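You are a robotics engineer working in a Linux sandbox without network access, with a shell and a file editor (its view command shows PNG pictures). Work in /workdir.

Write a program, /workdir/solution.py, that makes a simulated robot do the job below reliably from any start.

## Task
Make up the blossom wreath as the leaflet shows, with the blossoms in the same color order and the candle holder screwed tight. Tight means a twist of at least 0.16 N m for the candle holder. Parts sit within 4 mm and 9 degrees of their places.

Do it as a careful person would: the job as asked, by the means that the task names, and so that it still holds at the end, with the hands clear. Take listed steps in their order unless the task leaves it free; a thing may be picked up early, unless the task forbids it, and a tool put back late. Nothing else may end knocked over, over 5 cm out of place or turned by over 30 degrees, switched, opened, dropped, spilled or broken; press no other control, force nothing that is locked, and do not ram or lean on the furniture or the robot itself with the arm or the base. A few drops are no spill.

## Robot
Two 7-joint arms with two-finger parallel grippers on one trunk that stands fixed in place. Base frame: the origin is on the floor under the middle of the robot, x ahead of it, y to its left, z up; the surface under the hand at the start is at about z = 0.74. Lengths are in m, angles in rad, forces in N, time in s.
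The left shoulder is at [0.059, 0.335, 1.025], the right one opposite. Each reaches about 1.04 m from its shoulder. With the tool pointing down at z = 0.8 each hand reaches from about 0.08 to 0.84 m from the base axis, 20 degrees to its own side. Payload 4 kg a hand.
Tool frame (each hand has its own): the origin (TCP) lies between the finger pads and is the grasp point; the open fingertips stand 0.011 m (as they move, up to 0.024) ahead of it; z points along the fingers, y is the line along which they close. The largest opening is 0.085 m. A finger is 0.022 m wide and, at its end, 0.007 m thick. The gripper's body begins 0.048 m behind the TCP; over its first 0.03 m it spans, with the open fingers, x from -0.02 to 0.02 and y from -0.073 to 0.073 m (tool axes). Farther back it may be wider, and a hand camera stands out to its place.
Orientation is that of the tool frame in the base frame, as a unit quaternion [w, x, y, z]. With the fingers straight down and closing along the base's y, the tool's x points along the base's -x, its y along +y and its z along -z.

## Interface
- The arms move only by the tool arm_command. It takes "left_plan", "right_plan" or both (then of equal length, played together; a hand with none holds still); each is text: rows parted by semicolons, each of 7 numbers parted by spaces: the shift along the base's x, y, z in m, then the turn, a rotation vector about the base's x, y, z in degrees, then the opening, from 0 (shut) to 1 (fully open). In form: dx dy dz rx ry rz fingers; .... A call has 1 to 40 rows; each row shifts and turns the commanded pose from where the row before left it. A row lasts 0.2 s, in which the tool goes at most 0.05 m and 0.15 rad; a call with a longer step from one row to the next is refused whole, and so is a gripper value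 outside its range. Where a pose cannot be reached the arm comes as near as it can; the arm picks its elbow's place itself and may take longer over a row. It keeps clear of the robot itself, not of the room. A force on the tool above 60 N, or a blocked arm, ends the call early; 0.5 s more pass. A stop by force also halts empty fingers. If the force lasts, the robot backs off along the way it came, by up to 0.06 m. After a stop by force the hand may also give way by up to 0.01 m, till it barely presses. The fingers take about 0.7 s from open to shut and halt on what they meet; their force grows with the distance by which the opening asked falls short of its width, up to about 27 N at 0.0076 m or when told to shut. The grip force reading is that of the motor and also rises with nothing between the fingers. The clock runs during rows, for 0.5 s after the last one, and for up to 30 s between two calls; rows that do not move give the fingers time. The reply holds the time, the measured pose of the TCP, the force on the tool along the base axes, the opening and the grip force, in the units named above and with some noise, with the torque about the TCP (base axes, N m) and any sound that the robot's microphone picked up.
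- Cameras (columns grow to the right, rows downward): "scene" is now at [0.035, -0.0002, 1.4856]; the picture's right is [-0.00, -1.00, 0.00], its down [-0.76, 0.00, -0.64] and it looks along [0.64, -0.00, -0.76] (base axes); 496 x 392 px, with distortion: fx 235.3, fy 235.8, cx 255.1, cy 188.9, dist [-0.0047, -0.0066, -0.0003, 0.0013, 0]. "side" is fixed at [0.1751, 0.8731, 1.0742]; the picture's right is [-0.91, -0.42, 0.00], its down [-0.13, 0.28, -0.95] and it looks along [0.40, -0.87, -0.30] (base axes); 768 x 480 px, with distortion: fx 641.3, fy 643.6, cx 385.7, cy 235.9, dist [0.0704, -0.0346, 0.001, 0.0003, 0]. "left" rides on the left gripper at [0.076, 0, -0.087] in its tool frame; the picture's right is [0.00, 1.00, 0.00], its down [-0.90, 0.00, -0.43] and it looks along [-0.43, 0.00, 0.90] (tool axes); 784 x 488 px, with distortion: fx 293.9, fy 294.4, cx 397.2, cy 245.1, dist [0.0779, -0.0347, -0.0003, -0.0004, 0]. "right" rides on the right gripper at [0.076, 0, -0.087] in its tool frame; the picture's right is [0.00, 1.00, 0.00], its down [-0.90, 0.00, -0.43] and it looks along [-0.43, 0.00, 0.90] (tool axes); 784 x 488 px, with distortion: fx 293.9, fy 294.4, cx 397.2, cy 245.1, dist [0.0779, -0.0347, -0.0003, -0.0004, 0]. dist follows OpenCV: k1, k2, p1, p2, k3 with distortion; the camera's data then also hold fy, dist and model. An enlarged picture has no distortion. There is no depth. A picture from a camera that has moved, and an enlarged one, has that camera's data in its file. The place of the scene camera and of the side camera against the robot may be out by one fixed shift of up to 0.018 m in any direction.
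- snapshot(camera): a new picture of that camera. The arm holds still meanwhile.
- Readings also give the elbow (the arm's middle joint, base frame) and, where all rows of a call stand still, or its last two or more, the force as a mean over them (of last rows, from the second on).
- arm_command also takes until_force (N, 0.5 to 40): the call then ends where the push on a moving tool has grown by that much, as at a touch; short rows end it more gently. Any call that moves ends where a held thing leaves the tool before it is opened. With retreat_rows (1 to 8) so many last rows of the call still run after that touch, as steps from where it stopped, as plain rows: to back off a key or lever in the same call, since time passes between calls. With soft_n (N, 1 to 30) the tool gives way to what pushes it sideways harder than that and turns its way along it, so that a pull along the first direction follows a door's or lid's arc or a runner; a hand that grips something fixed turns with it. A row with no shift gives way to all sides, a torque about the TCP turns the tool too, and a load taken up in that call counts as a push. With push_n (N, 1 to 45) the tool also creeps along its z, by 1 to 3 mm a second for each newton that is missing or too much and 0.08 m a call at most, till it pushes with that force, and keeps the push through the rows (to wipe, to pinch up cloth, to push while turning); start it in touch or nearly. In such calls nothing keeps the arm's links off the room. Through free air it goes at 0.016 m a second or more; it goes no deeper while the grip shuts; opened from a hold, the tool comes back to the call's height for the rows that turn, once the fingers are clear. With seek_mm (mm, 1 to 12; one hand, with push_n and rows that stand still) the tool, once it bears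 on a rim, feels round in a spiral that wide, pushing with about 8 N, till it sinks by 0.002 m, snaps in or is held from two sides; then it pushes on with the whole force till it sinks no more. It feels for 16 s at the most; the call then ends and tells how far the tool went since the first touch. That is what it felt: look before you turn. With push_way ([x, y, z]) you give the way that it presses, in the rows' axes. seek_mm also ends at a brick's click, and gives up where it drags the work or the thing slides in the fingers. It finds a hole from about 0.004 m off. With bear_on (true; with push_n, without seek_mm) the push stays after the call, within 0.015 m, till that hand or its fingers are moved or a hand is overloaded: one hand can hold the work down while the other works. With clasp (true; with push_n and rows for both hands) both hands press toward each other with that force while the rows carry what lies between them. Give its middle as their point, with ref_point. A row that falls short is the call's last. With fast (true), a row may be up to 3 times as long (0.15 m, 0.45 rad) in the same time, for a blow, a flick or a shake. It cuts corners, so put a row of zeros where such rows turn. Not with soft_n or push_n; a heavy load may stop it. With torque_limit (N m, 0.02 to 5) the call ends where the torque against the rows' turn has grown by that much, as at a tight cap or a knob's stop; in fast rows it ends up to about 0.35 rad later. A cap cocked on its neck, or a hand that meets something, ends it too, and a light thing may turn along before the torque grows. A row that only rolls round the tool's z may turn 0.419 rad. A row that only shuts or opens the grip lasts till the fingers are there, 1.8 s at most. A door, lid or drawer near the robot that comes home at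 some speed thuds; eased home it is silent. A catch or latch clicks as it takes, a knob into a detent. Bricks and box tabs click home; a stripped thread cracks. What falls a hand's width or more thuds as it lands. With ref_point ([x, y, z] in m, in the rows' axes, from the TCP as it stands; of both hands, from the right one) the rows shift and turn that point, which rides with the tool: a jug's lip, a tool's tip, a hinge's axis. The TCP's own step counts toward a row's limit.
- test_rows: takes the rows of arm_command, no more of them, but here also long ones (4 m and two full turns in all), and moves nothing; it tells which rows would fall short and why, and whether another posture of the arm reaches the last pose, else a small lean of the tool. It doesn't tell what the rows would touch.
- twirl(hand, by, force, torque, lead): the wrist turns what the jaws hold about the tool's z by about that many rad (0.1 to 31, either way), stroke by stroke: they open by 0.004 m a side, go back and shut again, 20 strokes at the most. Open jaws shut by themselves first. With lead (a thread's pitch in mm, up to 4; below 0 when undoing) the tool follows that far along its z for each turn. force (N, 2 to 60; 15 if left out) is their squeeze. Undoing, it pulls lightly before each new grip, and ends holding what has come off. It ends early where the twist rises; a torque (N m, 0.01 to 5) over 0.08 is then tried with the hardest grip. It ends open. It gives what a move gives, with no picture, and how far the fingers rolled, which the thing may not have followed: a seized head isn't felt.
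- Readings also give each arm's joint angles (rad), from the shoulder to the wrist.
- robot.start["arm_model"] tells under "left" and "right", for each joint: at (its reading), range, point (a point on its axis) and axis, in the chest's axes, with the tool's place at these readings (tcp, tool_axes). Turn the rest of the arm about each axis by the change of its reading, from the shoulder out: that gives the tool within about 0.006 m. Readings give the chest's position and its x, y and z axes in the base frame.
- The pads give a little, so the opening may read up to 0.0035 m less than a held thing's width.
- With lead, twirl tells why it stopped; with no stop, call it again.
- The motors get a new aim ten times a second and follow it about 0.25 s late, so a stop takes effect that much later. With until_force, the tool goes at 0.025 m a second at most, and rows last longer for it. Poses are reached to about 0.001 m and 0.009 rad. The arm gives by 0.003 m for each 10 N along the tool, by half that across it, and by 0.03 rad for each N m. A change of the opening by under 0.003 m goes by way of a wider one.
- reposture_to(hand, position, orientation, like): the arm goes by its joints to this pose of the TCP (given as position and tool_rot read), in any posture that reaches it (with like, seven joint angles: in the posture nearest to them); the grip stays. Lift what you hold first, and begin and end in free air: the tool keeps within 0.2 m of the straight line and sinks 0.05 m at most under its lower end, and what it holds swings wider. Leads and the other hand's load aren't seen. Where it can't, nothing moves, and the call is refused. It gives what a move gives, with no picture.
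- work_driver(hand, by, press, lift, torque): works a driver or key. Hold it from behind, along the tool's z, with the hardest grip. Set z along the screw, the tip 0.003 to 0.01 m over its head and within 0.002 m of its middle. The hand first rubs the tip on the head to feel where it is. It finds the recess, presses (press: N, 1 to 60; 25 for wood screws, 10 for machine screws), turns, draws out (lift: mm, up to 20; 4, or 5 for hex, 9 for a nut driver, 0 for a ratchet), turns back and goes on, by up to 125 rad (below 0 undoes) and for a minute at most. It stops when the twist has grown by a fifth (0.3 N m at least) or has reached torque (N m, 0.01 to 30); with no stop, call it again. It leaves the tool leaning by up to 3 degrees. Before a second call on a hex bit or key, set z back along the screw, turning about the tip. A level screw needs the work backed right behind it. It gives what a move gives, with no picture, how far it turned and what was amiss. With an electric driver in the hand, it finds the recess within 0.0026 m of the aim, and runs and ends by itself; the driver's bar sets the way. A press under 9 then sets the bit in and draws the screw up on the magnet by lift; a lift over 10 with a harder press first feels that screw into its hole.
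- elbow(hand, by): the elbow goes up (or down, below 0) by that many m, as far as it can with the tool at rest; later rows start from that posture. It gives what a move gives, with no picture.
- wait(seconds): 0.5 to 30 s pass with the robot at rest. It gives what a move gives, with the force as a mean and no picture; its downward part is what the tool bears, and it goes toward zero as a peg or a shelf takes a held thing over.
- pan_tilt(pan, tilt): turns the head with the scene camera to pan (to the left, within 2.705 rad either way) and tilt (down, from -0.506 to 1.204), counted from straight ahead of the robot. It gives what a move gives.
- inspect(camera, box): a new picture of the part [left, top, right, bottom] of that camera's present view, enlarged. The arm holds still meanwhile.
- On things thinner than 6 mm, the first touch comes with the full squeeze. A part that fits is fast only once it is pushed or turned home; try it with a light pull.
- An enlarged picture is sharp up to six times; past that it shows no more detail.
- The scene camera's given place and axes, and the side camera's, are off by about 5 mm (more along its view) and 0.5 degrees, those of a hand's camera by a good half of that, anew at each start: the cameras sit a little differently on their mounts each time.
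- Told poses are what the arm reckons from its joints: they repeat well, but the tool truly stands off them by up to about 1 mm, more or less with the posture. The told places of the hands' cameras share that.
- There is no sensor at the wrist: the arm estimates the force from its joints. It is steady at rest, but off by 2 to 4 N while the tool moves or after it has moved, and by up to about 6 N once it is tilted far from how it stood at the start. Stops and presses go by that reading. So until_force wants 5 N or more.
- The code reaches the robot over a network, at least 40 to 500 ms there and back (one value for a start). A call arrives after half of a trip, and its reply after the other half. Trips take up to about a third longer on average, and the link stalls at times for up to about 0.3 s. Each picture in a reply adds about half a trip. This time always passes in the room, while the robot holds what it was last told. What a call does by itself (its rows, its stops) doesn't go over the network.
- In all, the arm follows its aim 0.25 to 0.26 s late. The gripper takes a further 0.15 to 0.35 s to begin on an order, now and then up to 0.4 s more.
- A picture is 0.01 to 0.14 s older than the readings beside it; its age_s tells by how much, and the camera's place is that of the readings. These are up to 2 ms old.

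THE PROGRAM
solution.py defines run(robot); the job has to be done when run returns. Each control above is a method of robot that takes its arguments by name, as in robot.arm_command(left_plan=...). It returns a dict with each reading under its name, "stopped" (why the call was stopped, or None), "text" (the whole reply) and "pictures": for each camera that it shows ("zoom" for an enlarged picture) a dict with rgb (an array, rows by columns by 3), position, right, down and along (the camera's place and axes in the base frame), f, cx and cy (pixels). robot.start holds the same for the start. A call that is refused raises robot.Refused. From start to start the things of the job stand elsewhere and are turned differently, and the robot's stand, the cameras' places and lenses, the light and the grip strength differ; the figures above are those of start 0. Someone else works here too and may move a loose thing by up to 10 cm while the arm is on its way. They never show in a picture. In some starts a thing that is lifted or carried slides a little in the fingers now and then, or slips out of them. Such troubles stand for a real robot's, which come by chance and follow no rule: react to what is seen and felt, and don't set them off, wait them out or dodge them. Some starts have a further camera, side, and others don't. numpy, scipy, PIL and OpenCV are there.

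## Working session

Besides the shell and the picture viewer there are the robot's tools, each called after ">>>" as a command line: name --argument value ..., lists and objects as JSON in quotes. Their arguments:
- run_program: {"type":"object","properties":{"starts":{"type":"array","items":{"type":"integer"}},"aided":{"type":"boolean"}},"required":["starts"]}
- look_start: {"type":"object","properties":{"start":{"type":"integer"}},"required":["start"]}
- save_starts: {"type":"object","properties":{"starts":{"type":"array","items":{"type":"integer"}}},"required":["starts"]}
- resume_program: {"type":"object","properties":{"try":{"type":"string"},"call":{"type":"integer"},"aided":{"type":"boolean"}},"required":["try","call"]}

Start 0 reads:
clock: 0.0
left_position: [0.5056, 0.1995, 1.0306]
left_tool_rot: [0.0, 0.0, 1.0, 0.0]
left_contact_force: [0.0, 0.0, 0.0]
left_ft_torque: [0.0, 0.0, 0.0]
left_opening: 0.0851
left_gripper_force: 0.1
left_joint angles: [-0.136, 0.468, -0.665, 1.405, 0.288, 1.367, 2.608]
left_elbow: [0.244, 0.3621, 1.4019]
right_position: [0.4776, -0.2605, 1.004]
right_tool_rot: [0.0, 0.001, 1.0, 0.0]
right_contact_force: [0.0, 0.0, 0.0]
right_ft_torque: [0.0, 0.0, 0.0]
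right_opening: 0.0851
right_gripper_force: 0.0
right_joint angles: [-0.469, 0.469, -0.946, 1.599, 0.394, 1.276, 2.599]
right_elbow: [0.2221, -0.4211, 1.402]
chest position: [0.0, -0.0001, 1.0247]
chest axes: [[1.0, 0.0, 0.0], [0.0, 1.0, 0.0], [0.0, 0.0, 1.0]]
head pan, tilt: [-0.002, 0.871]
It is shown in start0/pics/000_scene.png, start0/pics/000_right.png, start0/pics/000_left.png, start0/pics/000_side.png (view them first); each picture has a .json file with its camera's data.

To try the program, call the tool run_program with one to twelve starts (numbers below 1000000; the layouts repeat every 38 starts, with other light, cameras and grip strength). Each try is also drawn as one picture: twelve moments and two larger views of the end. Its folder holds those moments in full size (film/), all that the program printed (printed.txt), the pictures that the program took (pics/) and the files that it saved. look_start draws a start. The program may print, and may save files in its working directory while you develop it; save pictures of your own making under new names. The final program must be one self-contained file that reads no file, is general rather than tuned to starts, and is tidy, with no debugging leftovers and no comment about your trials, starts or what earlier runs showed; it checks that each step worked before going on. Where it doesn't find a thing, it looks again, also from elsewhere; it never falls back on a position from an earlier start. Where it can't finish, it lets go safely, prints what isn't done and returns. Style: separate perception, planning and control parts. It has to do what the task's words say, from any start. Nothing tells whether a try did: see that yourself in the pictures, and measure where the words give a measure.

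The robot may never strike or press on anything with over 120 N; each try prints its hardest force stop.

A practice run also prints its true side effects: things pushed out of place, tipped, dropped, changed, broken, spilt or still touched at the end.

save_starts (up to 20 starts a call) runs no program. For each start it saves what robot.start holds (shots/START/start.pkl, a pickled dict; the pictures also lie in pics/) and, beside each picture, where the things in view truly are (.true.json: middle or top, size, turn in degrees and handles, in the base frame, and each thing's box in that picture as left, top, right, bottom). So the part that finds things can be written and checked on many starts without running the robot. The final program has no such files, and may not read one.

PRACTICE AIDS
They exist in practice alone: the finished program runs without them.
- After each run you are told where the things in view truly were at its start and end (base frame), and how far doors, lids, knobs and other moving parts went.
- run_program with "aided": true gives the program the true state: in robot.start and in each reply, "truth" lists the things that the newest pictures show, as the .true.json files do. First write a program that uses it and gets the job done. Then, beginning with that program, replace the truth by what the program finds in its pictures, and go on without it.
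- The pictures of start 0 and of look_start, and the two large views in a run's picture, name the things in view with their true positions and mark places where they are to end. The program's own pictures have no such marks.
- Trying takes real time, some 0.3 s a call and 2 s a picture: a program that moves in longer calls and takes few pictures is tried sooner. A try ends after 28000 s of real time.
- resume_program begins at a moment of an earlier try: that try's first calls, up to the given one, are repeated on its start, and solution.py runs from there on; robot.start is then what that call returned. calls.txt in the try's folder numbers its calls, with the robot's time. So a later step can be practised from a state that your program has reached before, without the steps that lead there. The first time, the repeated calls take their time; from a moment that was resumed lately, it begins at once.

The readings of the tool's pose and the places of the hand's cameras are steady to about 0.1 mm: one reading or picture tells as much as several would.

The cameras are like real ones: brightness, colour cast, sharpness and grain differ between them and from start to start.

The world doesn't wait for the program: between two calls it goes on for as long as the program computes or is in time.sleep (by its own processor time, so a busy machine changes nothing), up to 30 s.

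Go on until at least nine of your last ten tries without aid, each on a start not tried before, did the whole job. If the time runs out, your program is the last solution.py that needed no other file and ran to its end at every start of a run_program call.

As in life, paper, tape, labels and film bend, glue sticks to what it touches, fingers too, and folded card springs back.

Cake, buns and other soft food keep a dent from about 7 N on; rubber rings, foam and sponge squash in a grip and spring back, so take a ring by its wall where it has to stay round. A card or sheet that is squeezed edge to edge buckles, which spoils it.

```bash
cd /workdir; ls -laR . | head -60; cat start0/pics/*.json; nproc; free -g
```

```text
.:
total 16
drwxr-xr-x  4 agent agent 4096 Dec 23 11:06 .
drwxr-xr-x 22 root  root  4096 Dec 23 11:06 ..
drwxr-xr-x  2 agent agent 4096 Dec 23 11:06 pics
drwxr-xr-x  3 agent agent 4096 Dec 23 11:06 start0

./pics:
total 8
drwxr-xr-x 2 agent agent 4096 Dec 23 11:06 .
drwxr-xr-x 4 agent agent 4096 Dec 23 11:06 ..

./start0:
total 12
drwxr-xr-x 3 agent agent 4096 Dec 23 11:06 .
drwxr-xr-x 4 agent agent 4096 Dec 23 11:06 ..
drwxr-xr-x 2 agent agent 4096 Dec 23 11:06 pics

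./start0/pics:
total 2112
drwxr-xr-x 2 agent agent   4096 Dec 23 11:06 .
drwxr-xr-x 3 agent agent   4096 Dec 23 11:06 ..
-rw-r--r-- 1 agent agent    271 Jan  1  1970 000_left.json
-rw-r--r-- 1 agent agent 611393 Jan  1  1970 000_left.png
-rw-r--r-- 1 agent agent    275 Jan  1  1970 000_right.json
-rw-r--r-- 1 agent agent 606228 Jan  1  1970 000_right.png
-rw-r--r-- 1 agent agent    276 Jan  1  1970 000_scene.json
-rw-r--r-- 1 agent agent 307230 Jan  1  1970 000_scene.png
-rw-r--r-- 1 agent agent    275 Jan  1  1970 000_side.json
-rw-r--r-- 1 agent agent 598867 Jan  1  1970 000_side.png
{"position": [0.4304, 0.199, 1.1165], "right": [0.0007, 1.0, 0.0007], "down": [0.903, -0.001, 0.4296], "along": [0.4296, 0.0003, -0.903], "f": 293.9, "cx": 397.2, "cy": 245.1, "fy": 294.4, "dist": [0.0779, -0.0347, -0.0003, -0.0004, 0], "model": "radial", "age_s": 0.025}{"position": [0.4008, -0.259, 1.0906], "right": [0.0027, 1.0, 0.001], "down": [0.9026, -0.0029, 0.4305], "along": [0.4305, -0.0002, -0.9026], "f": 293.9, "cx": 397.2, "cy": 245.1, "fy": 294.4, "dist": [0.0779, -0.0347, -0.0003, -0.0004, 0], "model": "radial", "age_s": 0.036}{"position": [0.035, -0.0002, 1.4856], "right": [-0.0022, -1.0, 0.0], "down": [-0.7646, 0.0017, -0.6445], "along": [0.6445, -0.0014, -0.7646], "f": 235.3, "cx": 255.1, "cy": 188.9, "fy": 235.8, "dist": [-0.0047, -0.0066, -0.0003, 0.0013, 0], "model": "radial", "age_s": 0.028}{"position": [0.1751, 0.8731, 1.0742], "right": [-0.9094, -0.416, 0.0], "down": [-0.1266, 0.2767, -0.9526], "along": [0.3963, -0.8663, -0.3042], "f": 641.3, "cx": 385.7, "cy": 235.9, "fy": 643.6, "dist": [0.0704, -0.0346, 0.001, 0.0003, 0], "model": "radial", "age_s": 0.037}2
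               total        used        free      shared  buff/cache   available
Mem:               3           0           3           0           0           3
Swap:              0           0           0
```

View /workdir/start0/pics/000_scene.png

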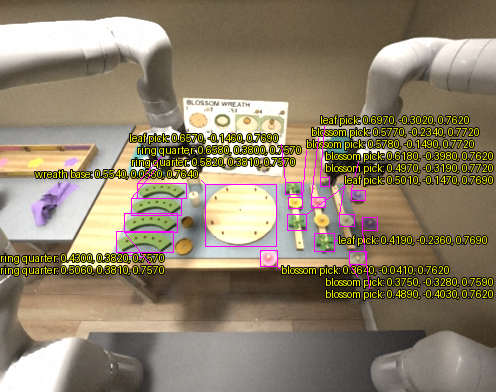

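View /workdir/start0/pics/000_right.png

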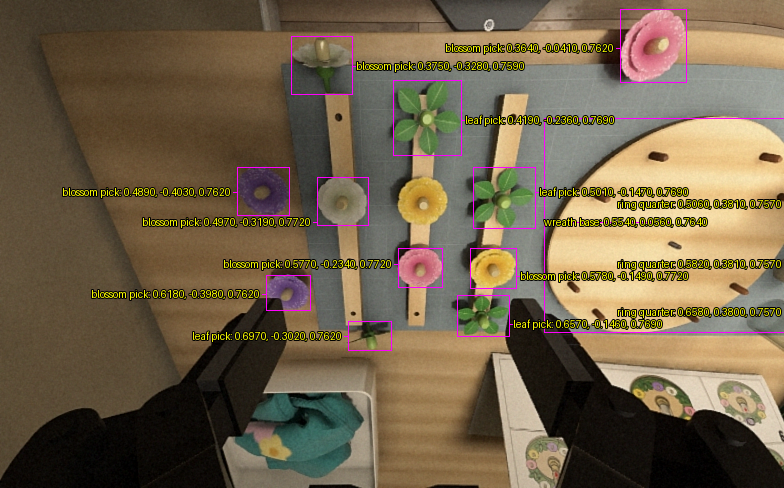

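View /workdir/start0/pics/000_left.png

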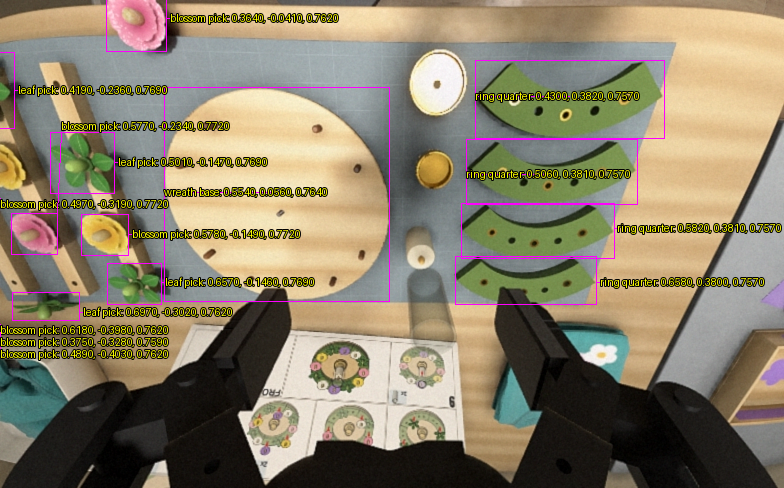

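View /workdir/start0/pics/000_side.png

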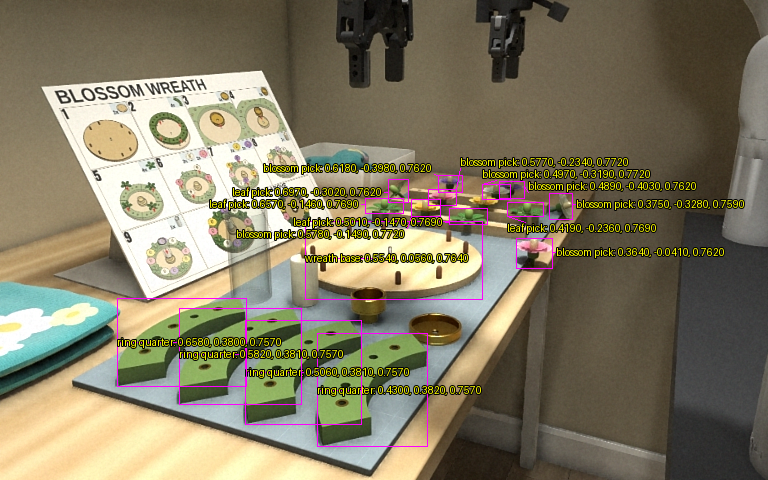

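>>> save_starts --starts '[0,1,2,3,4,5,6,7,8,9,10,11,12,13,14,15,16,17,18,19]'

```text
shots/0: start.pkl, pics/000_scene.true.json, pics/000_right.true.json, pics/000_left.true.json, pics/000_side.true.json
shots/1: start.pkl, pics/000_scene.true.json, pics/000_right.true.json, pics/000_left.true.json, pics/000_side.true.json
shots/2: start.pkl, pics/000_scene.true.json, pics/000_right.true.json, pics/000_left.true.json, pics/000_side.true.json
shots/3: start.pkl, pics/000_scene.true.json, pics/000_right.true.json, pics/000_left.true.json, pics/000_side.true.json
shots/4: start.pkl, pics/000_scene.true.json, pics/000_right.true.json, pics/000_left.true.json, pics/000_side.true.json
shots/5: start.pkl, pics/000_scene.true.json, pics/000_right.true.json, pics/000_left.true.json, pics/000_side.true.json
shots/6: start.pkl, pics/000_scene.true.json, pics/000_right.true.json, pics/000_left.true.json, pics/000_side.true.json
shots/7: start.pkl, pics/000_scene.true.json, pics/000_right.true.json, pics/000_left.true.json, pics/000_side.true.json
shots/8: start.pkl, pics/000_scene.true.json, pics/000_right.true.json, pics/000_left.true.json, pics/000_side.true.json
shots/9: start.pkl, pics/000_scene.true.json, pics/000_right.true.json, pics/000_left.true.json, pics/000_side.true.json
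shots/10: start.pkl, pics/000_scene.true.json, pics/000_right.true.json, pics/000_left.true.json, pics/000_side.true.json
shots/11: start.pkl, pics/000_scene.true.json, pics/000_right.true.json, pics/000_left.true.json, pics/000_side.true.json
shots/12: start.pkl, pics/000_scene.true.json, pics/000_right.true.json, pics/000_left.true.json, pics/000_side.true.json
shots/13: start.pkl, pics/000_scene.true.json, pics/000_right.true.json, pics/000_left.true.json, pics/000_side.true.json
shots/14: start.pkl, pics/000_scene.true.json, pics/000_right.true.json, pics/000_left.true.json, pics/000_side.true.json
shots/15: start.pkl, pics/000_scene.true.json, pics/000_right.true.json, pics/000_left.true.json, pics/000_side.true.json
shots/16: start.pkl, pics/000_scene.true.json, pics/000_right.true.json, pics/000_left.true.json, pics/000_side.true.json
shots/17: start.pkl, pics/000_scene.true.json, pics/000_right.true.json, pics/000_left.true.json, pics/000_side.true.json
shots/18: start.pkl, pics/000_scene.true.json, pics/000_right.true.json, pics/000_left.true.json, pics/000_side.true.json
shots/19: start.pkl, pics/000_scene.true.json, pics/000_right.true.json, pics/000_left.true.json, pics/000_side.true.json
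```

```bash
cd /workdir; ls -R shots | head -40; python3 -V; python3 -c "import cv2, scipy, numpy; print(cv2.__version__, scipy.__version__, numpy.__version__)"; pip list 2>/dev/null
```

```text
shots:
0
1
10
11
12
13
14
15
16
17
18
19
2
3
4
5
6
7
8
9

shots/0:
pics
start.pkl

shots/0/pics:
000_left.json
000_left.png
000_left.true.json
000_right.json
000_right.png
000_right.true.json
000_scene.json
000_scene.png
000_scene.true.json
000_side.json
000_side.png
000_side.true.json

Python 3.13.15
4.12.0 1.16.1 2.3.5
```

```bash
cd /workdir; cat shots/0/pics/000_scene.true.json; echo; python3 -c "
import pickle
d=pickle.load(open('shots/0/start.pkl','rb'))
for k,v in d.items():
    if k=='pictures':
        for c,p in v.items(): print(c,{a:(b if a!='rgb' else b.shape) for a,b in p.items()})
    else: print(k,repr(v))
"
```

```text
{"time_s": 0.0, "things": [{"name": "wreath base", "centre": [0.554, 0.056, 0.764], "size": [0.27, 0.27, 0.032], "yaw": -90.0, "tilt": 0, "foot_top_z": [0.748, 0.779], "box": [205, 184, 276, 246]}, {"name": "ring quarter", "centre": [0.43, 0.382, 0.757], "size": [0.069, 0.19, 0.018], "yaw": 0.0, "tilt": 0, "foot_top_z": [0.748, 0.766], "box": [116, 231, 173, 252]}, {"name": "ring quarter", "centre": [0.506, 0.381, 0.757], "size": [0.069, 0.19, 0.018], "yaw": 0.0, "tilt": 0, "foot_top_z": [0.748, 0.766], "box": [124, 213, 177, 232]}, {"name": "ring quarter", "centre": [0.582, 0.381, 0.757], "size": [0.069, 0.19, 0.018], "yaw": 0.0, "tilt": 0, "foot_top_z": [0.748, 0.766], "box": [131, 198, 181, 215]}, {"name": "ring quarter", "centre": [0.658, 0.38, 0.757], "size": [0.069, 0.19, 0.018], "yaw": 0.0, "tilt": 0, "foot_top_z": [0.748, 0.766], "box": [137, 183, 186, 198]}, {"name": "blossom pick", "centre": [0.364, -0.041, 0.762], "size": [0.051, 0.053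, 0.044], "yaw": -101.0, "tilt": 0, "foot_top_z": [0.74, 0.784], "box": [260, 250, 277, 266]}, {"name": "leaf pick", "centre": [0.419, -0.236, 0.769], "size": [0.065, 0.067, 0.038], "yaw": -61.0, "tilt": 0, "foot_top_z": [0.75, 0.788], "box": [314, 233, 334, 251]}, {"name": "blossom pick", "centre": [0.497, -0.319, 0.772], "size": [0.051, 0.053, 0.044], "yaw": -32.0, "tilt": 0, "foot_top_z": [0.75, 0.794], "box": [339, 214, 354, 226]}, {"name": "blossom pick", "centre": [0.618, -0.398, 0.762], "size": [0.051, 0.053, 0.044], "yaw": 37.0, "tilt": 0, "foot_top_z": [0.74, 0.784], "box": [351, 190, 365, 200]}, {"name": "leaf pick", "centre": [0.501, -0.147, 0.769], "size": [0.065, 0.067, 0.038], "yaw": 26.0, "tilt": 0, "foot_top_z": [0.75, 0.788], "box": [287, 214, 306, 230]}, {"name": "blossom pick", "centre": [0.578, -0.149, 0.772], "size": [0.051, 0.053, 0.044], "yaw": 55.0, "tilt": 0, "foot_top_z": [0.75, 0.794], "box": [288, 197, 302, 208]}, {"name": "blossom pick", "centre": [0.577, -0.234, 0.772], "size": [0.051, 0.053, 0.044], "yaw": 84.0, "tilt": 0, "foot_top_z": [0.75, 0.794], "box": [311, 197, 325, 207]}, {"name": "leaf pick", "centre": [0.657, -0.146, 0.769], "size": [0.065, 0.067, 0.038], "yaw": 113.0, "tilt": 0, "foot_top_z": [0.75, 0.788], "box": [285, 182, 301, 194]}, {"name": "blossom pick", "centre": [0.375, -0.328, 0.759], "size": [0.051, 0.053, 0.044], "yaw": -123.0, "tilt": 64, "foot_top_z": [0.717, 0.801], "box": [349, 251, 366, 264]}, {"name": "blossom pick", "centre": [0.489, -0.403, 0.762], "size": [0.051, 0.053, 0.044], "yaw": 34.0, "tilt": 0, "foot_top_z": [0.74, 0.784], "box": [362, 217, 377, 230]}, {"name": "leaf pick", "centre": [0.697, -0.302, 0.762], "size": [0.065, 0.067, 0.038], "yaw": -82.0, "tilt": 50, "foot_top_z": [0.718, 0.807], "box": [320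, 177, 329, 186]}]}
stopped None
text 'clock: 0.0\nleft_position: [0.5056, 0.1995, 1.0306]\nleft_tool_rot: [0.0, 0.0, 1.0, 0.0]\nleft_contact_force: [0.0, 0.0, 0.0]\nleft_ft_torque: [0.0, 0.0, 0.0]\nleft_opening: 0.0851\nleft_gripper_force: 0.1\nleft_joint angles: [-0.136, 0.468, -0.665, 1.405, 0.288, 1.367, 2.608]\nleft_elbow: [0.244, 0.3621, 1.4019]\nright_position: [0.4776, -0.2605, 1.004]\nright_tool_rot: [0.0, 0.001, 1.0, 0.0]\nright_contact_force: [0.0, 0.0, 0.0]\nright_ft_torque: [0.0, 0.0, 0.0]\nright_opening: 0.0851\nright_gripper_force: 0.0\nright_joint angles: [-0.469, 0.469, -0.946, 1.599, 0.394, 1.276, 2.599]\nright_elbow: [0.2221, -0.4211, 1.402]\nchest position: [0.0, -0.0001, 1.0247]\nchest axes: [[1.0, 0.0, 0.0], [0.0, 1.0, 0.0], [0.0, 0.0, 1.0]]\nhead pan, tilt: [-0.002, 0.871]'
clock 0.0
left_position [0.5056, 0.1995, 1.0306]
left_tool_rot [0.0, 0.0, 1.0, 0.0]
left_contact_force [0.0, 0.0, 0.0]
left_ft_torque [0.0, 0.0, 0.0]
left_opening 0.0851
left_gripper_force 0.1
left_joint angles [-0.136, 0.468, -0.665, 1.405, 0.288, 1.367, 2.608]
left_elbow [0.244, 0.3621, 1.4019]
right_position [0.4776, -0.2605, 1.004]
right_tool_rot [0.0, 0.001, 1.0, 0.0]
right_contact_force [0.0, 0.0, 0.0]
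right_ft_torque [0.0, 0.0, 0.0]
right_opening 0.0851
right_gripper_force 0.0
right_joint angles [-0.469, 0.469, -0.946, 1.599, 0.394, 1.276, 2.599]
right_elbow [0.2221, -0.4211, 1.402]
chest position [0.0, -0.0001, 1.0247]
chest axes [[1.0, 0.0, 0.0], [0.0, 1.0, 0.0], [0.0, 0.0, 1.0]]
head pan, tilt [-0.002, 0.871]
scene {'position': array([ 3.5000e-02, -2.0000e-04,  1.4856e+00]), 'right': array([-0.0022, -1.    ,  0.    ]), 'down': array([-0.7646,  0.0017, -0.6445]), 'along': array([ 0.6445, -0.0014, -0.7646]), 'f': 235.3, 'cx': 255.1, 'cy': 188.9, 'fy': 235.8, 'dist': array([-0.0047, -0.0066, -0.0003,  0.0013,  0.    ]), 'model': 'radial', 'age_s': 0.028, 'rgb': (392, 496, 3)}
right {'position': array([ 0.4008, -0.259 ,  1.0906]), 'right': array([0.0027, 1.    , 0.001 ]), 'down': array([ 0.9026, -0.0029,  0.4305]), 'along': array([ 4.305e-01, -2.000e-04, -9.026e-01]), 'f': 293.9, 'cx': 397.2, 'cy': 245.1, 'fy': 294.4, 'dist': array([ 0.0779, -0.0347, -0.0003, -0.0004,  0.    ]), 'model': 'radial', 'age_s': 0.036, 'rgb': (488, 784, 3)}
left {'position': array([0.4304, 0.199 , 1.1165]), 'right': array([7.e-04, 1.e+00, 7.e-04]), 'down': array([ 0.903 , -0.001 ,  0.4296]), 'along': array([ 4.296e-01,  3.000e-04, -9.030e-01]), 'f': 293.9, 'cx': 397.2, 'cy': 245.1, 'fy': 294.4, 'dist': array([ 0.0779, -0.0347, -0.0003, -0.0004,  0.    ]), 'model': 'radial', 'age_s': 0.025, 'rgb': (488, 784, 3)}
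side {'position': array([0.1751, 0.8731, 1.0742]), 'right': array([-0.9094, -0.416 ,  0.    ]), 'down': array([-0.1266,  0.2767, -0.9526]), 'along': array([ 0.3963, -0.8663, -0.3042]), 'f': 641.3, 'cx': 385.7, 'cy': 235.9, 'fy': 643.6, 'dist': array([ 0.0704, -0.0346,  0.001 ,  0.0003,  0.    ]), 'model': 'radial', 'age_s': 0.037, 'rgb': (480, 768, 3)}
arm_model {'left': {'at': [-0.13666, 0.46827, -0.66549, 1.40464, 0.28833, 1.36712, 2.60682], 'range': [[-3.05433, 3.05433], [-2.19911, 2.19911], [-3.05433, 3.05433], [0.03491, 2.53073], [-3.05433, 3.05433], [-2.04204, 2.04204], [-3.05433, 3.05433]], 'point': [[0.06, 0.33, -0.1284], [0.0593, 0.3353, 0.0], [0.1525, 0.3546, 0.1877], [0.2438, 0.3621, 0.3772], [0.4166, 0.2527, 0.3368], [0.5058, 0.1997, 0.3153], [0.5056, 0.1995, 0.1478]], 'axis': [[0.0, 0.0, -1.0], [-0.1362, 0.9907, 0.0], [0.4472, 0.0615, 0.8923], [0.4386, 0.8544, -0.2787], [0.8427, -0.4988, -0.2027], [0.5093, 0.8606, -0.0003], [-0.0006, 0.0, -1.0]], 'slides': [False, False, False, False, False, False, False], 'tcp': [0.5055, 0.1995, 0.0058], 'tool_axes': [[-1.0, -0.0005, 0.0006], [-0.0005, 1.0, 0.0], [-0.0006, 0.0, -1.0]]}, 'right': {'at': [-0.46932, 0.47019, -0.94649, 1.5989, 0.39392, 1.27636, 2.5981], 'range': [[-3.05433, 3.05433], [-2.19911, 2.19911], [-3.05433, 3.05433], [0.03491, 2.53073], [-3.05433, 3.05433], [-2.04204, 2.04204], [-3.05433, 3.05433]], 'point': [[0.06, -0.33, -0.1284], [0.0576, -0.3348, 0.0], [0.1397, -0.3836, 0.1876], [0.2222, -0.4213, 0.3775], [0.3907, -0.313, 0.3194], [0.4775, -0.2606, 0.2887], [0.4775, -0.2603, 0.1213]], 'axis': [[0.0, 0.0, 1.0], [0.4523, 0.8919, 0.0], [-0.404, 0.2049, -0.8915], [-0.3808, 0.8485, 0.3676], [-0.82, -0.4936, 0.2897], [-0.5156, 0.8568, 0.0002], [-0.0004, -0.0004, 1.0]], 'slides': [False, False, False, False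, False, False, False], 'tcp': [0.4776, -0.2603, -0.0208], 'tool_axes': [[-1.0, 0.0017, -0.0004], [0.0017, 1.0, 0.0004], [0.0004, 0.0004, -1.0]]}}
```

```bash
cd /workdir; mkdir -p v; python3 -c "
from PIL import Image
ims=[Image.open(f'shots/{i}/pics/000_scene.png').crop((70,70,430,290)).resize((720,440),Image.LANCZOS) for i in range(20)]
for k in range(3):
    W=Image.new('RGB',(1440,1760))
    for j,im in enumerate(ims[k*8:k*8+8]): W.paste(im,((j%2)*720,(j//2)*440))
    W.save(f'v/m{k}.png')
"
```

```text
(no output)
```

View /workdir/v/m0.png

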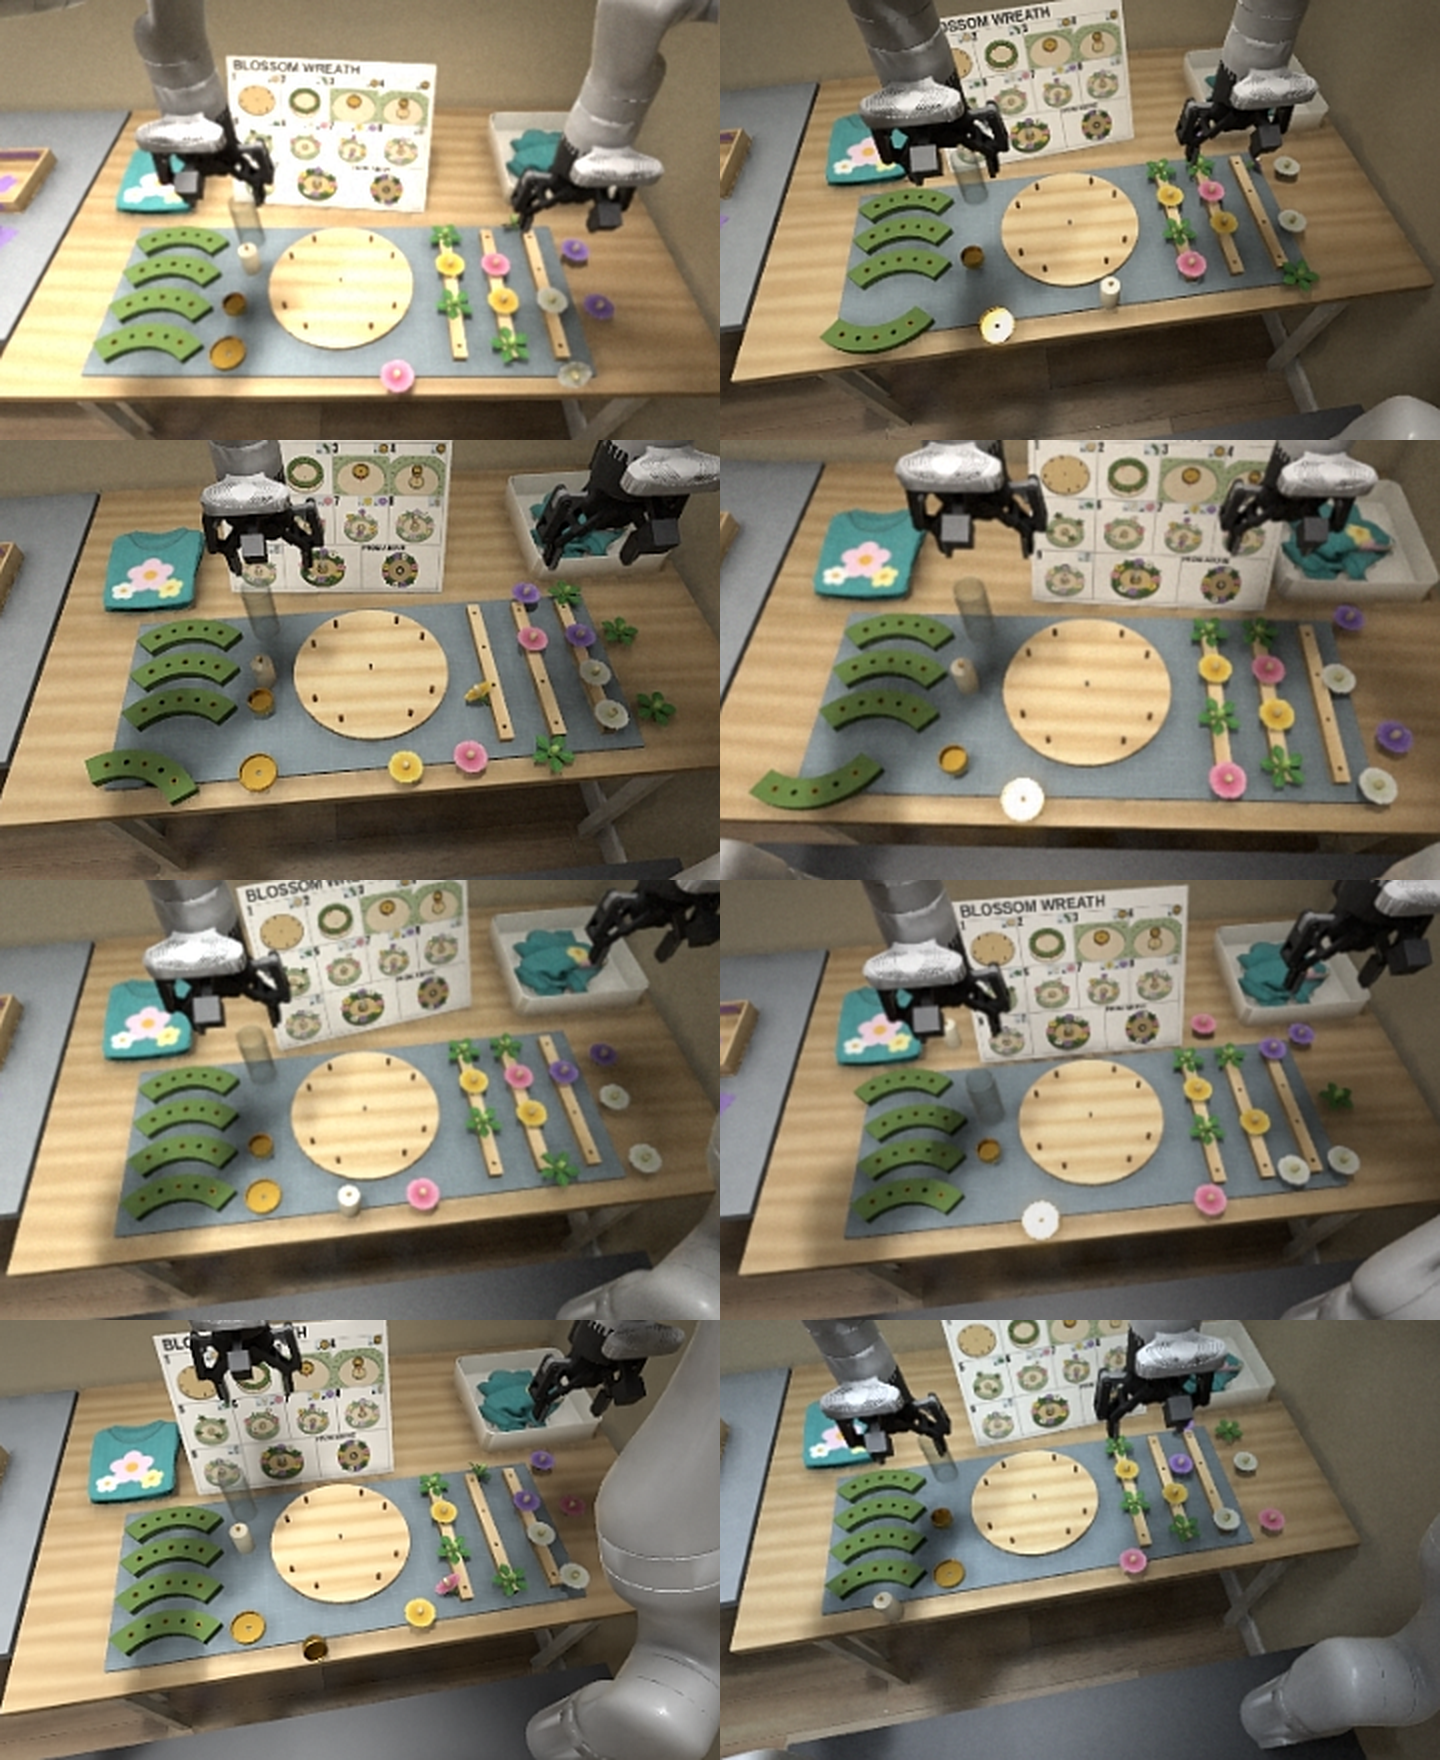

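View /workdir/v/m1.png

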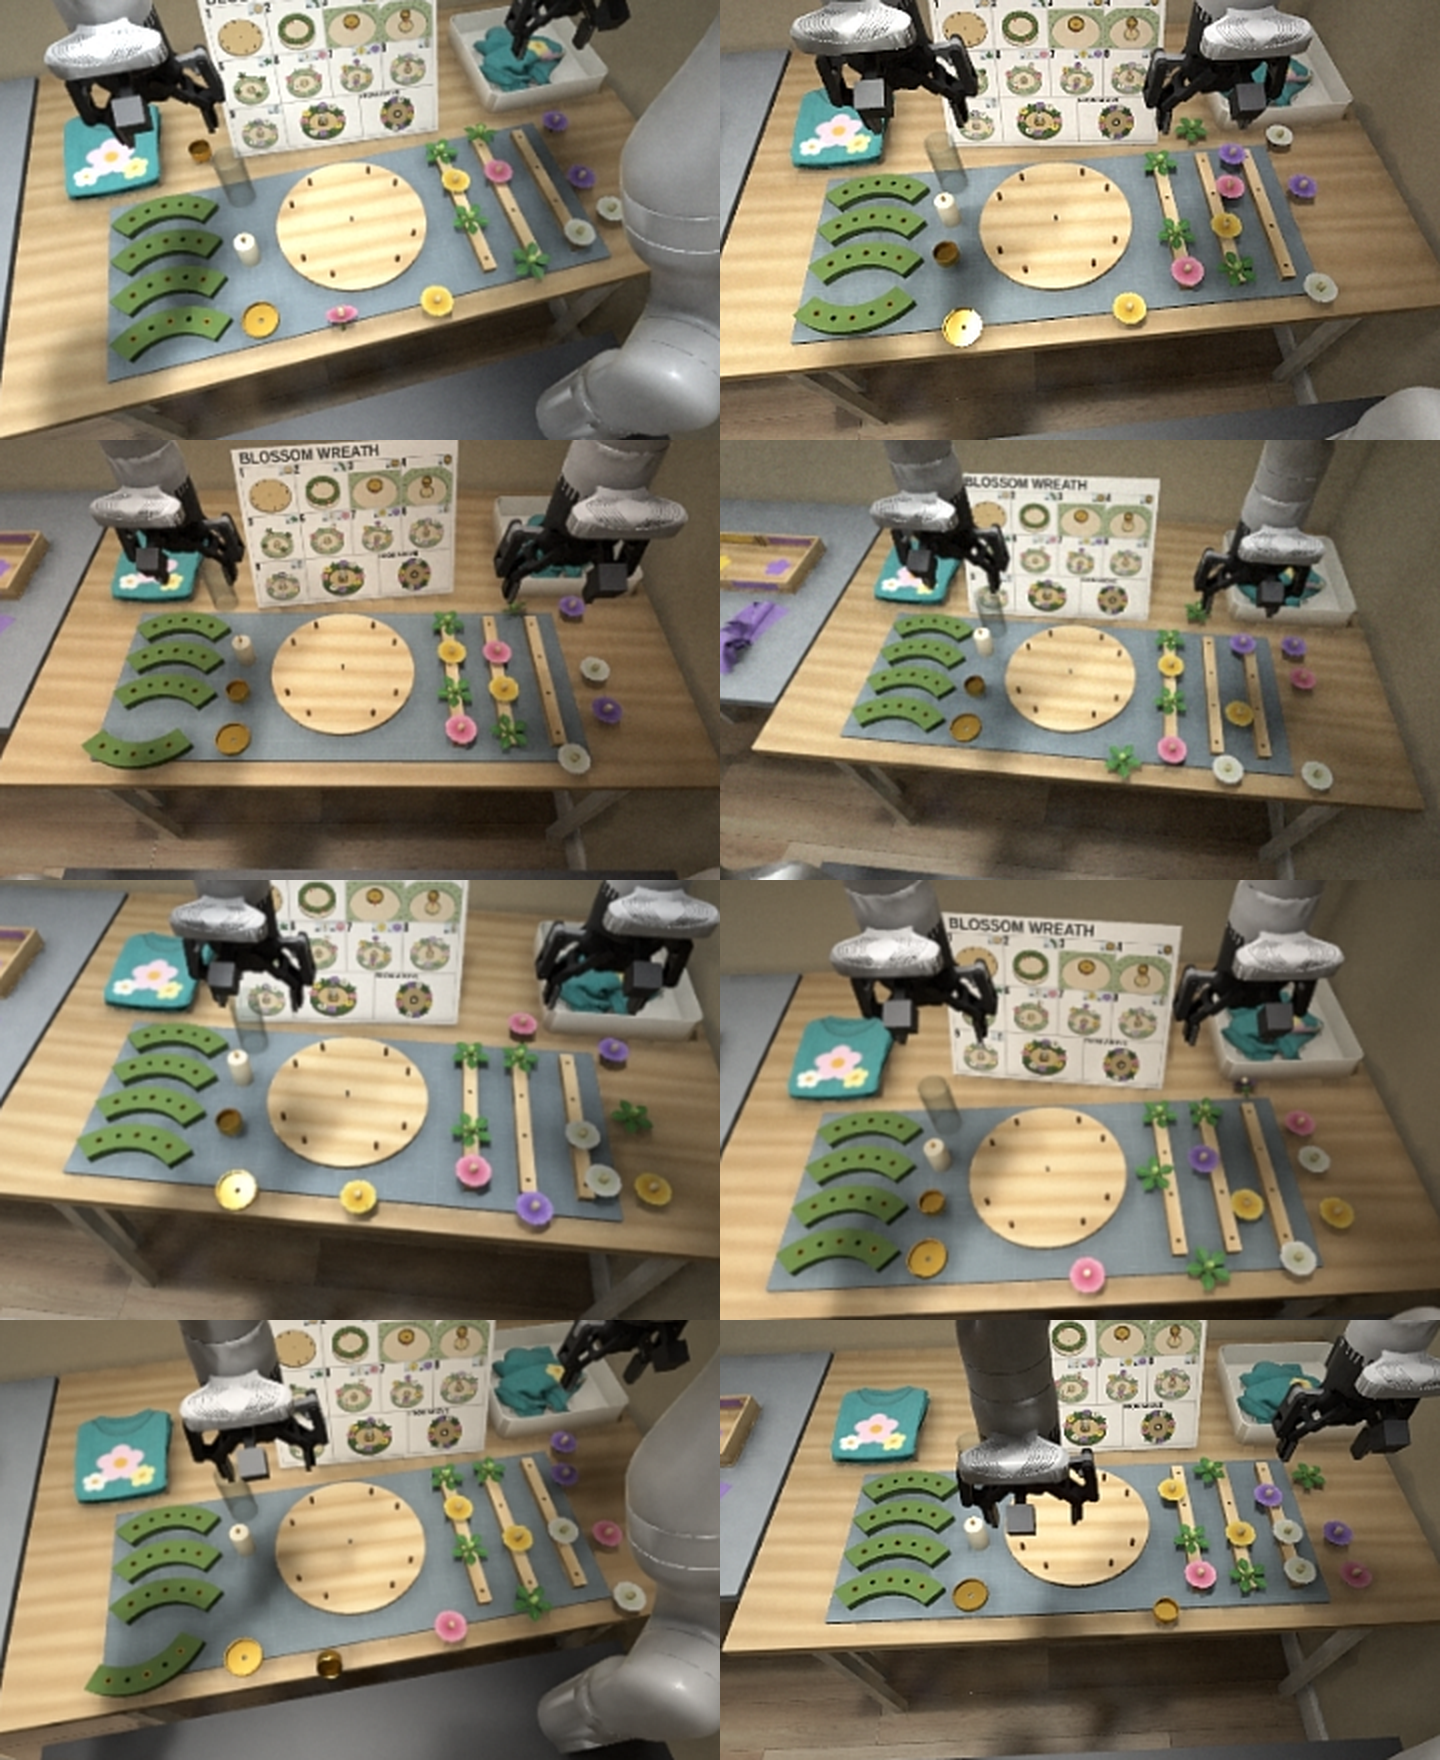

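```bash
cd /workdir; cat > solution.py <<'E'
import numpy as np
def run(robot):
    r = robot.arm_command(left_plan=";".join(["0 0.04 0 0 0 0 1"]*6))
    print(r["text"]); print(r.keys(), r["pictures"].keys())
    r = robot.inspect(camera="scene", box=[180,94,294,180])
    print(r["text"]); print({k:(v if k!='rgb' else v.shape) for k,v in r["pictures"]["zoom"].items()})
    for b in ([182,100,240,142],[234,100,292,142],[182,126,240,178],[234,126,292,178]):
        r = robot.inspect(camera="scene", box=b)
        print({k:(v if k!='rgb' else v.shape) for k,v in r["pictures"]["zoom"].items()})
    r = robot.inspect(camera="side", box=[210,190,490,360])
    print({k:(v if k!='rgb' else v.shape) for k,v in r["pictures"]["zoom"].items()})
    r = robot.inspect(camera="side", box=[440,170,600,280])
    r = robot.inspect(camera="side", box=[200,300,440,450])
    print(r.get("truth"))
E
```

```text
(no output)
```

>>> run_program --starts '[0]' --aided true

```text
start 0: the program ran to its end; ended at 4 s after 9 calls; force stops 0; side effects: none; picture: runs/002_start0/film.png
truly, at the start (base frame, m): wreath base middle [0.554, 0.056, 0.764], turned -90.0 degrees; ring quarter middle [0.43, 0.382, 0.757], turned 0.0 degrees; ring quarter middle [0.506, 0.381, 0.757], turned 0.0 degrees; ring quarter middle [0.582, 0.381, 0.757], turned 0.0 degrees; ring quarter middle [0.658, 0.38, 0.757], turned 0.0 degrees; blossom pick middle [0.364, -0.041, 0.762], turned -101.0 degrees; leaf pick middle [0.419, -0.236, 0.769], turned -61.0 degrees; blossom pick middle [0.497, -0.319, 0.772], turned -32.0 degrees; blossom pick middle [0.618, -0.398, 0.762], turned 37.0 degrees; leaf pick middle [0.501, -0.147, 0.769], turned 26.0 degrees; blossom pick middle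 [0.578, -0.149, 0.772], turned 55.0 degrees; blossom pick middle [0.577, -0.234, 0.772], turned 84.0 degrees; leaf pick middle [0.657, -0.146, 0.769], turned 113.0 degrees; blossom pick middle [0.375, -0.328, 0.759], turned -123.0 degrees; blossom pick middle [0.489, -0.403, 0.762], turned 34.0 degrees; leaf pick middle [0.697, -0.302, 0.762], turned -82.0 degrees
truly, at the end (base frame, m): wreath base middle [0.554, 0.056, 0.764], turned -90.0 degrees; ring quarter middle [0.43, 0.382, 0.757], turned 0.0 degrees; ring quarter middle [0.506, 0.381, 0.757], turned 0.0 degrees; ring quarter middle [0.582, 0.381, 0.757], turned 0.0 degrees; ring quarter middle [0.658, 0.38, 0.757], turned 0.0 degrees; blossom pick middle [0.364, -0.041, 0.762], turned -101.0 degrees; leaf pick middle [0.419, -0.236, 0.769], turned -61.0 degrees; blossom pick middle [0.497, -0.319, 0.772], turned -32.0 degrees; blossom pick middle [0.618, -0.398, 0.762], turned 37.0 degrees; leaf pick middle [0.501, -0.147, 0.769], turned 26.0 degrees; blossom pick middle [0.578, -0.149, 0.772], turned 55.0 degrees; blossom pick middle [0.577, -0.234, 0.772], turned 84.0 degrees; leaf pick middle [0.657, -0.146, 0.769], turned 113.0 degrees; blossom pick middle [0.375, -0.328, 0.759], turned -123.0 degrees; blossom pick middle [0.489, -0.403, 0.762], turned 34.0 degrees; leaf pick middle [0.697, -0.302, 0.762], turned -82.0 degrees
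ht': array([-0.9094, -0.416 ,  0.    ]), 'down': array([-0.1266,  0.2767, -0.9526]), 'along': array([ 0.3963, -0.8663, -0.3042]), 'f': 1766.3, 'cx': 481.3, 'cy': 133.2, 'age_s': 0.038, 'rgb': (480, 768, 3)}
[{'name': 'wreath base', 'centre': [0.554, 0.056, 0.764], 'size': [0.27, 0.27, 0.032], 'yaw': -90.0, 'tilt': 0, 'foot_top_z': [0.748, 0.779]}, {'name': 'ring quarter', 'centre': [0.43, 0.382, 0.757], 'size': [0.069, 0.19, 0.018], 'yaw': 0.0, 'tilt': 0, 'foot_top_z': [0.748, 0.766]}, {'name': 'ring quarter', 'centre': [0.506, 0.381, 0.757], 'size': [0.069, 0.19, 0.018], 'yaw': 0.0, 'tilt': 0, 'foot_top_z': [0.748, 0.766]}, {'name': 'ring quarter', 'centre': [0.582, 0.381, 0.757], 'size': [0.069, 0.19, 0.018], 'yaw': 0.0, 'tilt': 0, 'foot_top_z': [0.748, 0.766]}, {'name': 'ring quarter', 'centre': [0.658, 0.38, 0.757], 'size': [0.069, 0.19, 0.018], 'yaw': 0.0, 'tilt': 0, 'foot_top_z': [0.748, 0.766]}, {'name': 'blossom pick', 'centre': [0.364, -0.041, 0.762], 'size': [0.051, 0.053, 0.044], 'yaw': -101.0, 'tilt': 0, 'foot_top_z': [0.74, 0.784]}, {'name': 'leaf pick', 'centre': [0.419, -0.236, 0.769], 'size': [0.065, 0.067, 0.038], 'yaw': -61.0, 'tilt': 0, 'foot_top_z': [0.75, 0.788]}, {'name': 'blossom pick', 'centre': [0.497, -0.319, 0.772], 'size': [0.051, 0.053, 0.044], 'yaw': -32.0, 'tilt': 0, 'foot_top_z': [0.75, 0.794]}, {'name': 'blossom pick', 'centre': [0.618, -0.398, 0.762], 'size': [0.051, 0.053, 0.044], 'yaw': 37.0, 'tilt': 0, 'foot_top_z': [0.74, 0.784]}, {'name': 'leaf pick', 'centre': [0.501, -0.147, 0.769], 'size': [0.065, 0.067, 0.038], 'yaw': 26.0, 'tilt': 0, 'foot_top_z': [0.75, 0.788]}, {'name': 'blossom pick', 'centre': [0.578, -0.149, 0.772], 'size': [0.051, 0.053, 0.044], 'yaw': 55.0, 'tilt': 0, 'foot_top_z': [0.75, 0.794]}, {'name': 'blossom pick',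 'centre': [0.577, -0.234, 0.772], 'size': [0.051, 0.053, 0.044], 'yaw': 84.0, 'tilt': 0, 'foot_top_z': [0.75, 0.794]}, {'name': 'leaf pick', 'centre': [0.657, -0.146, 0.769], 'size': [0.065, 0.067, 0.038], 'yaw': 113.0, 'tilt': 0, 'foot_top_z': [0.75, 0.788]}, {'name': 'blossom pick', 'centre': [0.375, -0.328, 0.759], 'size': [0.051, 0.053, 0.044], 'yaw': -123.0, 'tilt': 64, 'foot_top_z': [0.717, 0.801]}, {'name': 'blossom pick', 'centre': [0.489, -0.403, 0.762], 'size': [0.051, 0.053, 0.044], 'yaw': 34.0, 'tilt': 0, 'foot_top_z': [0.74, 0.784]}, {'name': 'leaf pick', 'centre': [0.697, -0.302, 0.762], 'size': [0.065, 0.067, 0.038], 'yaw': -82.0, 'tilt': 50, 'foot_top_z': [0.718, 0.807]}]
```

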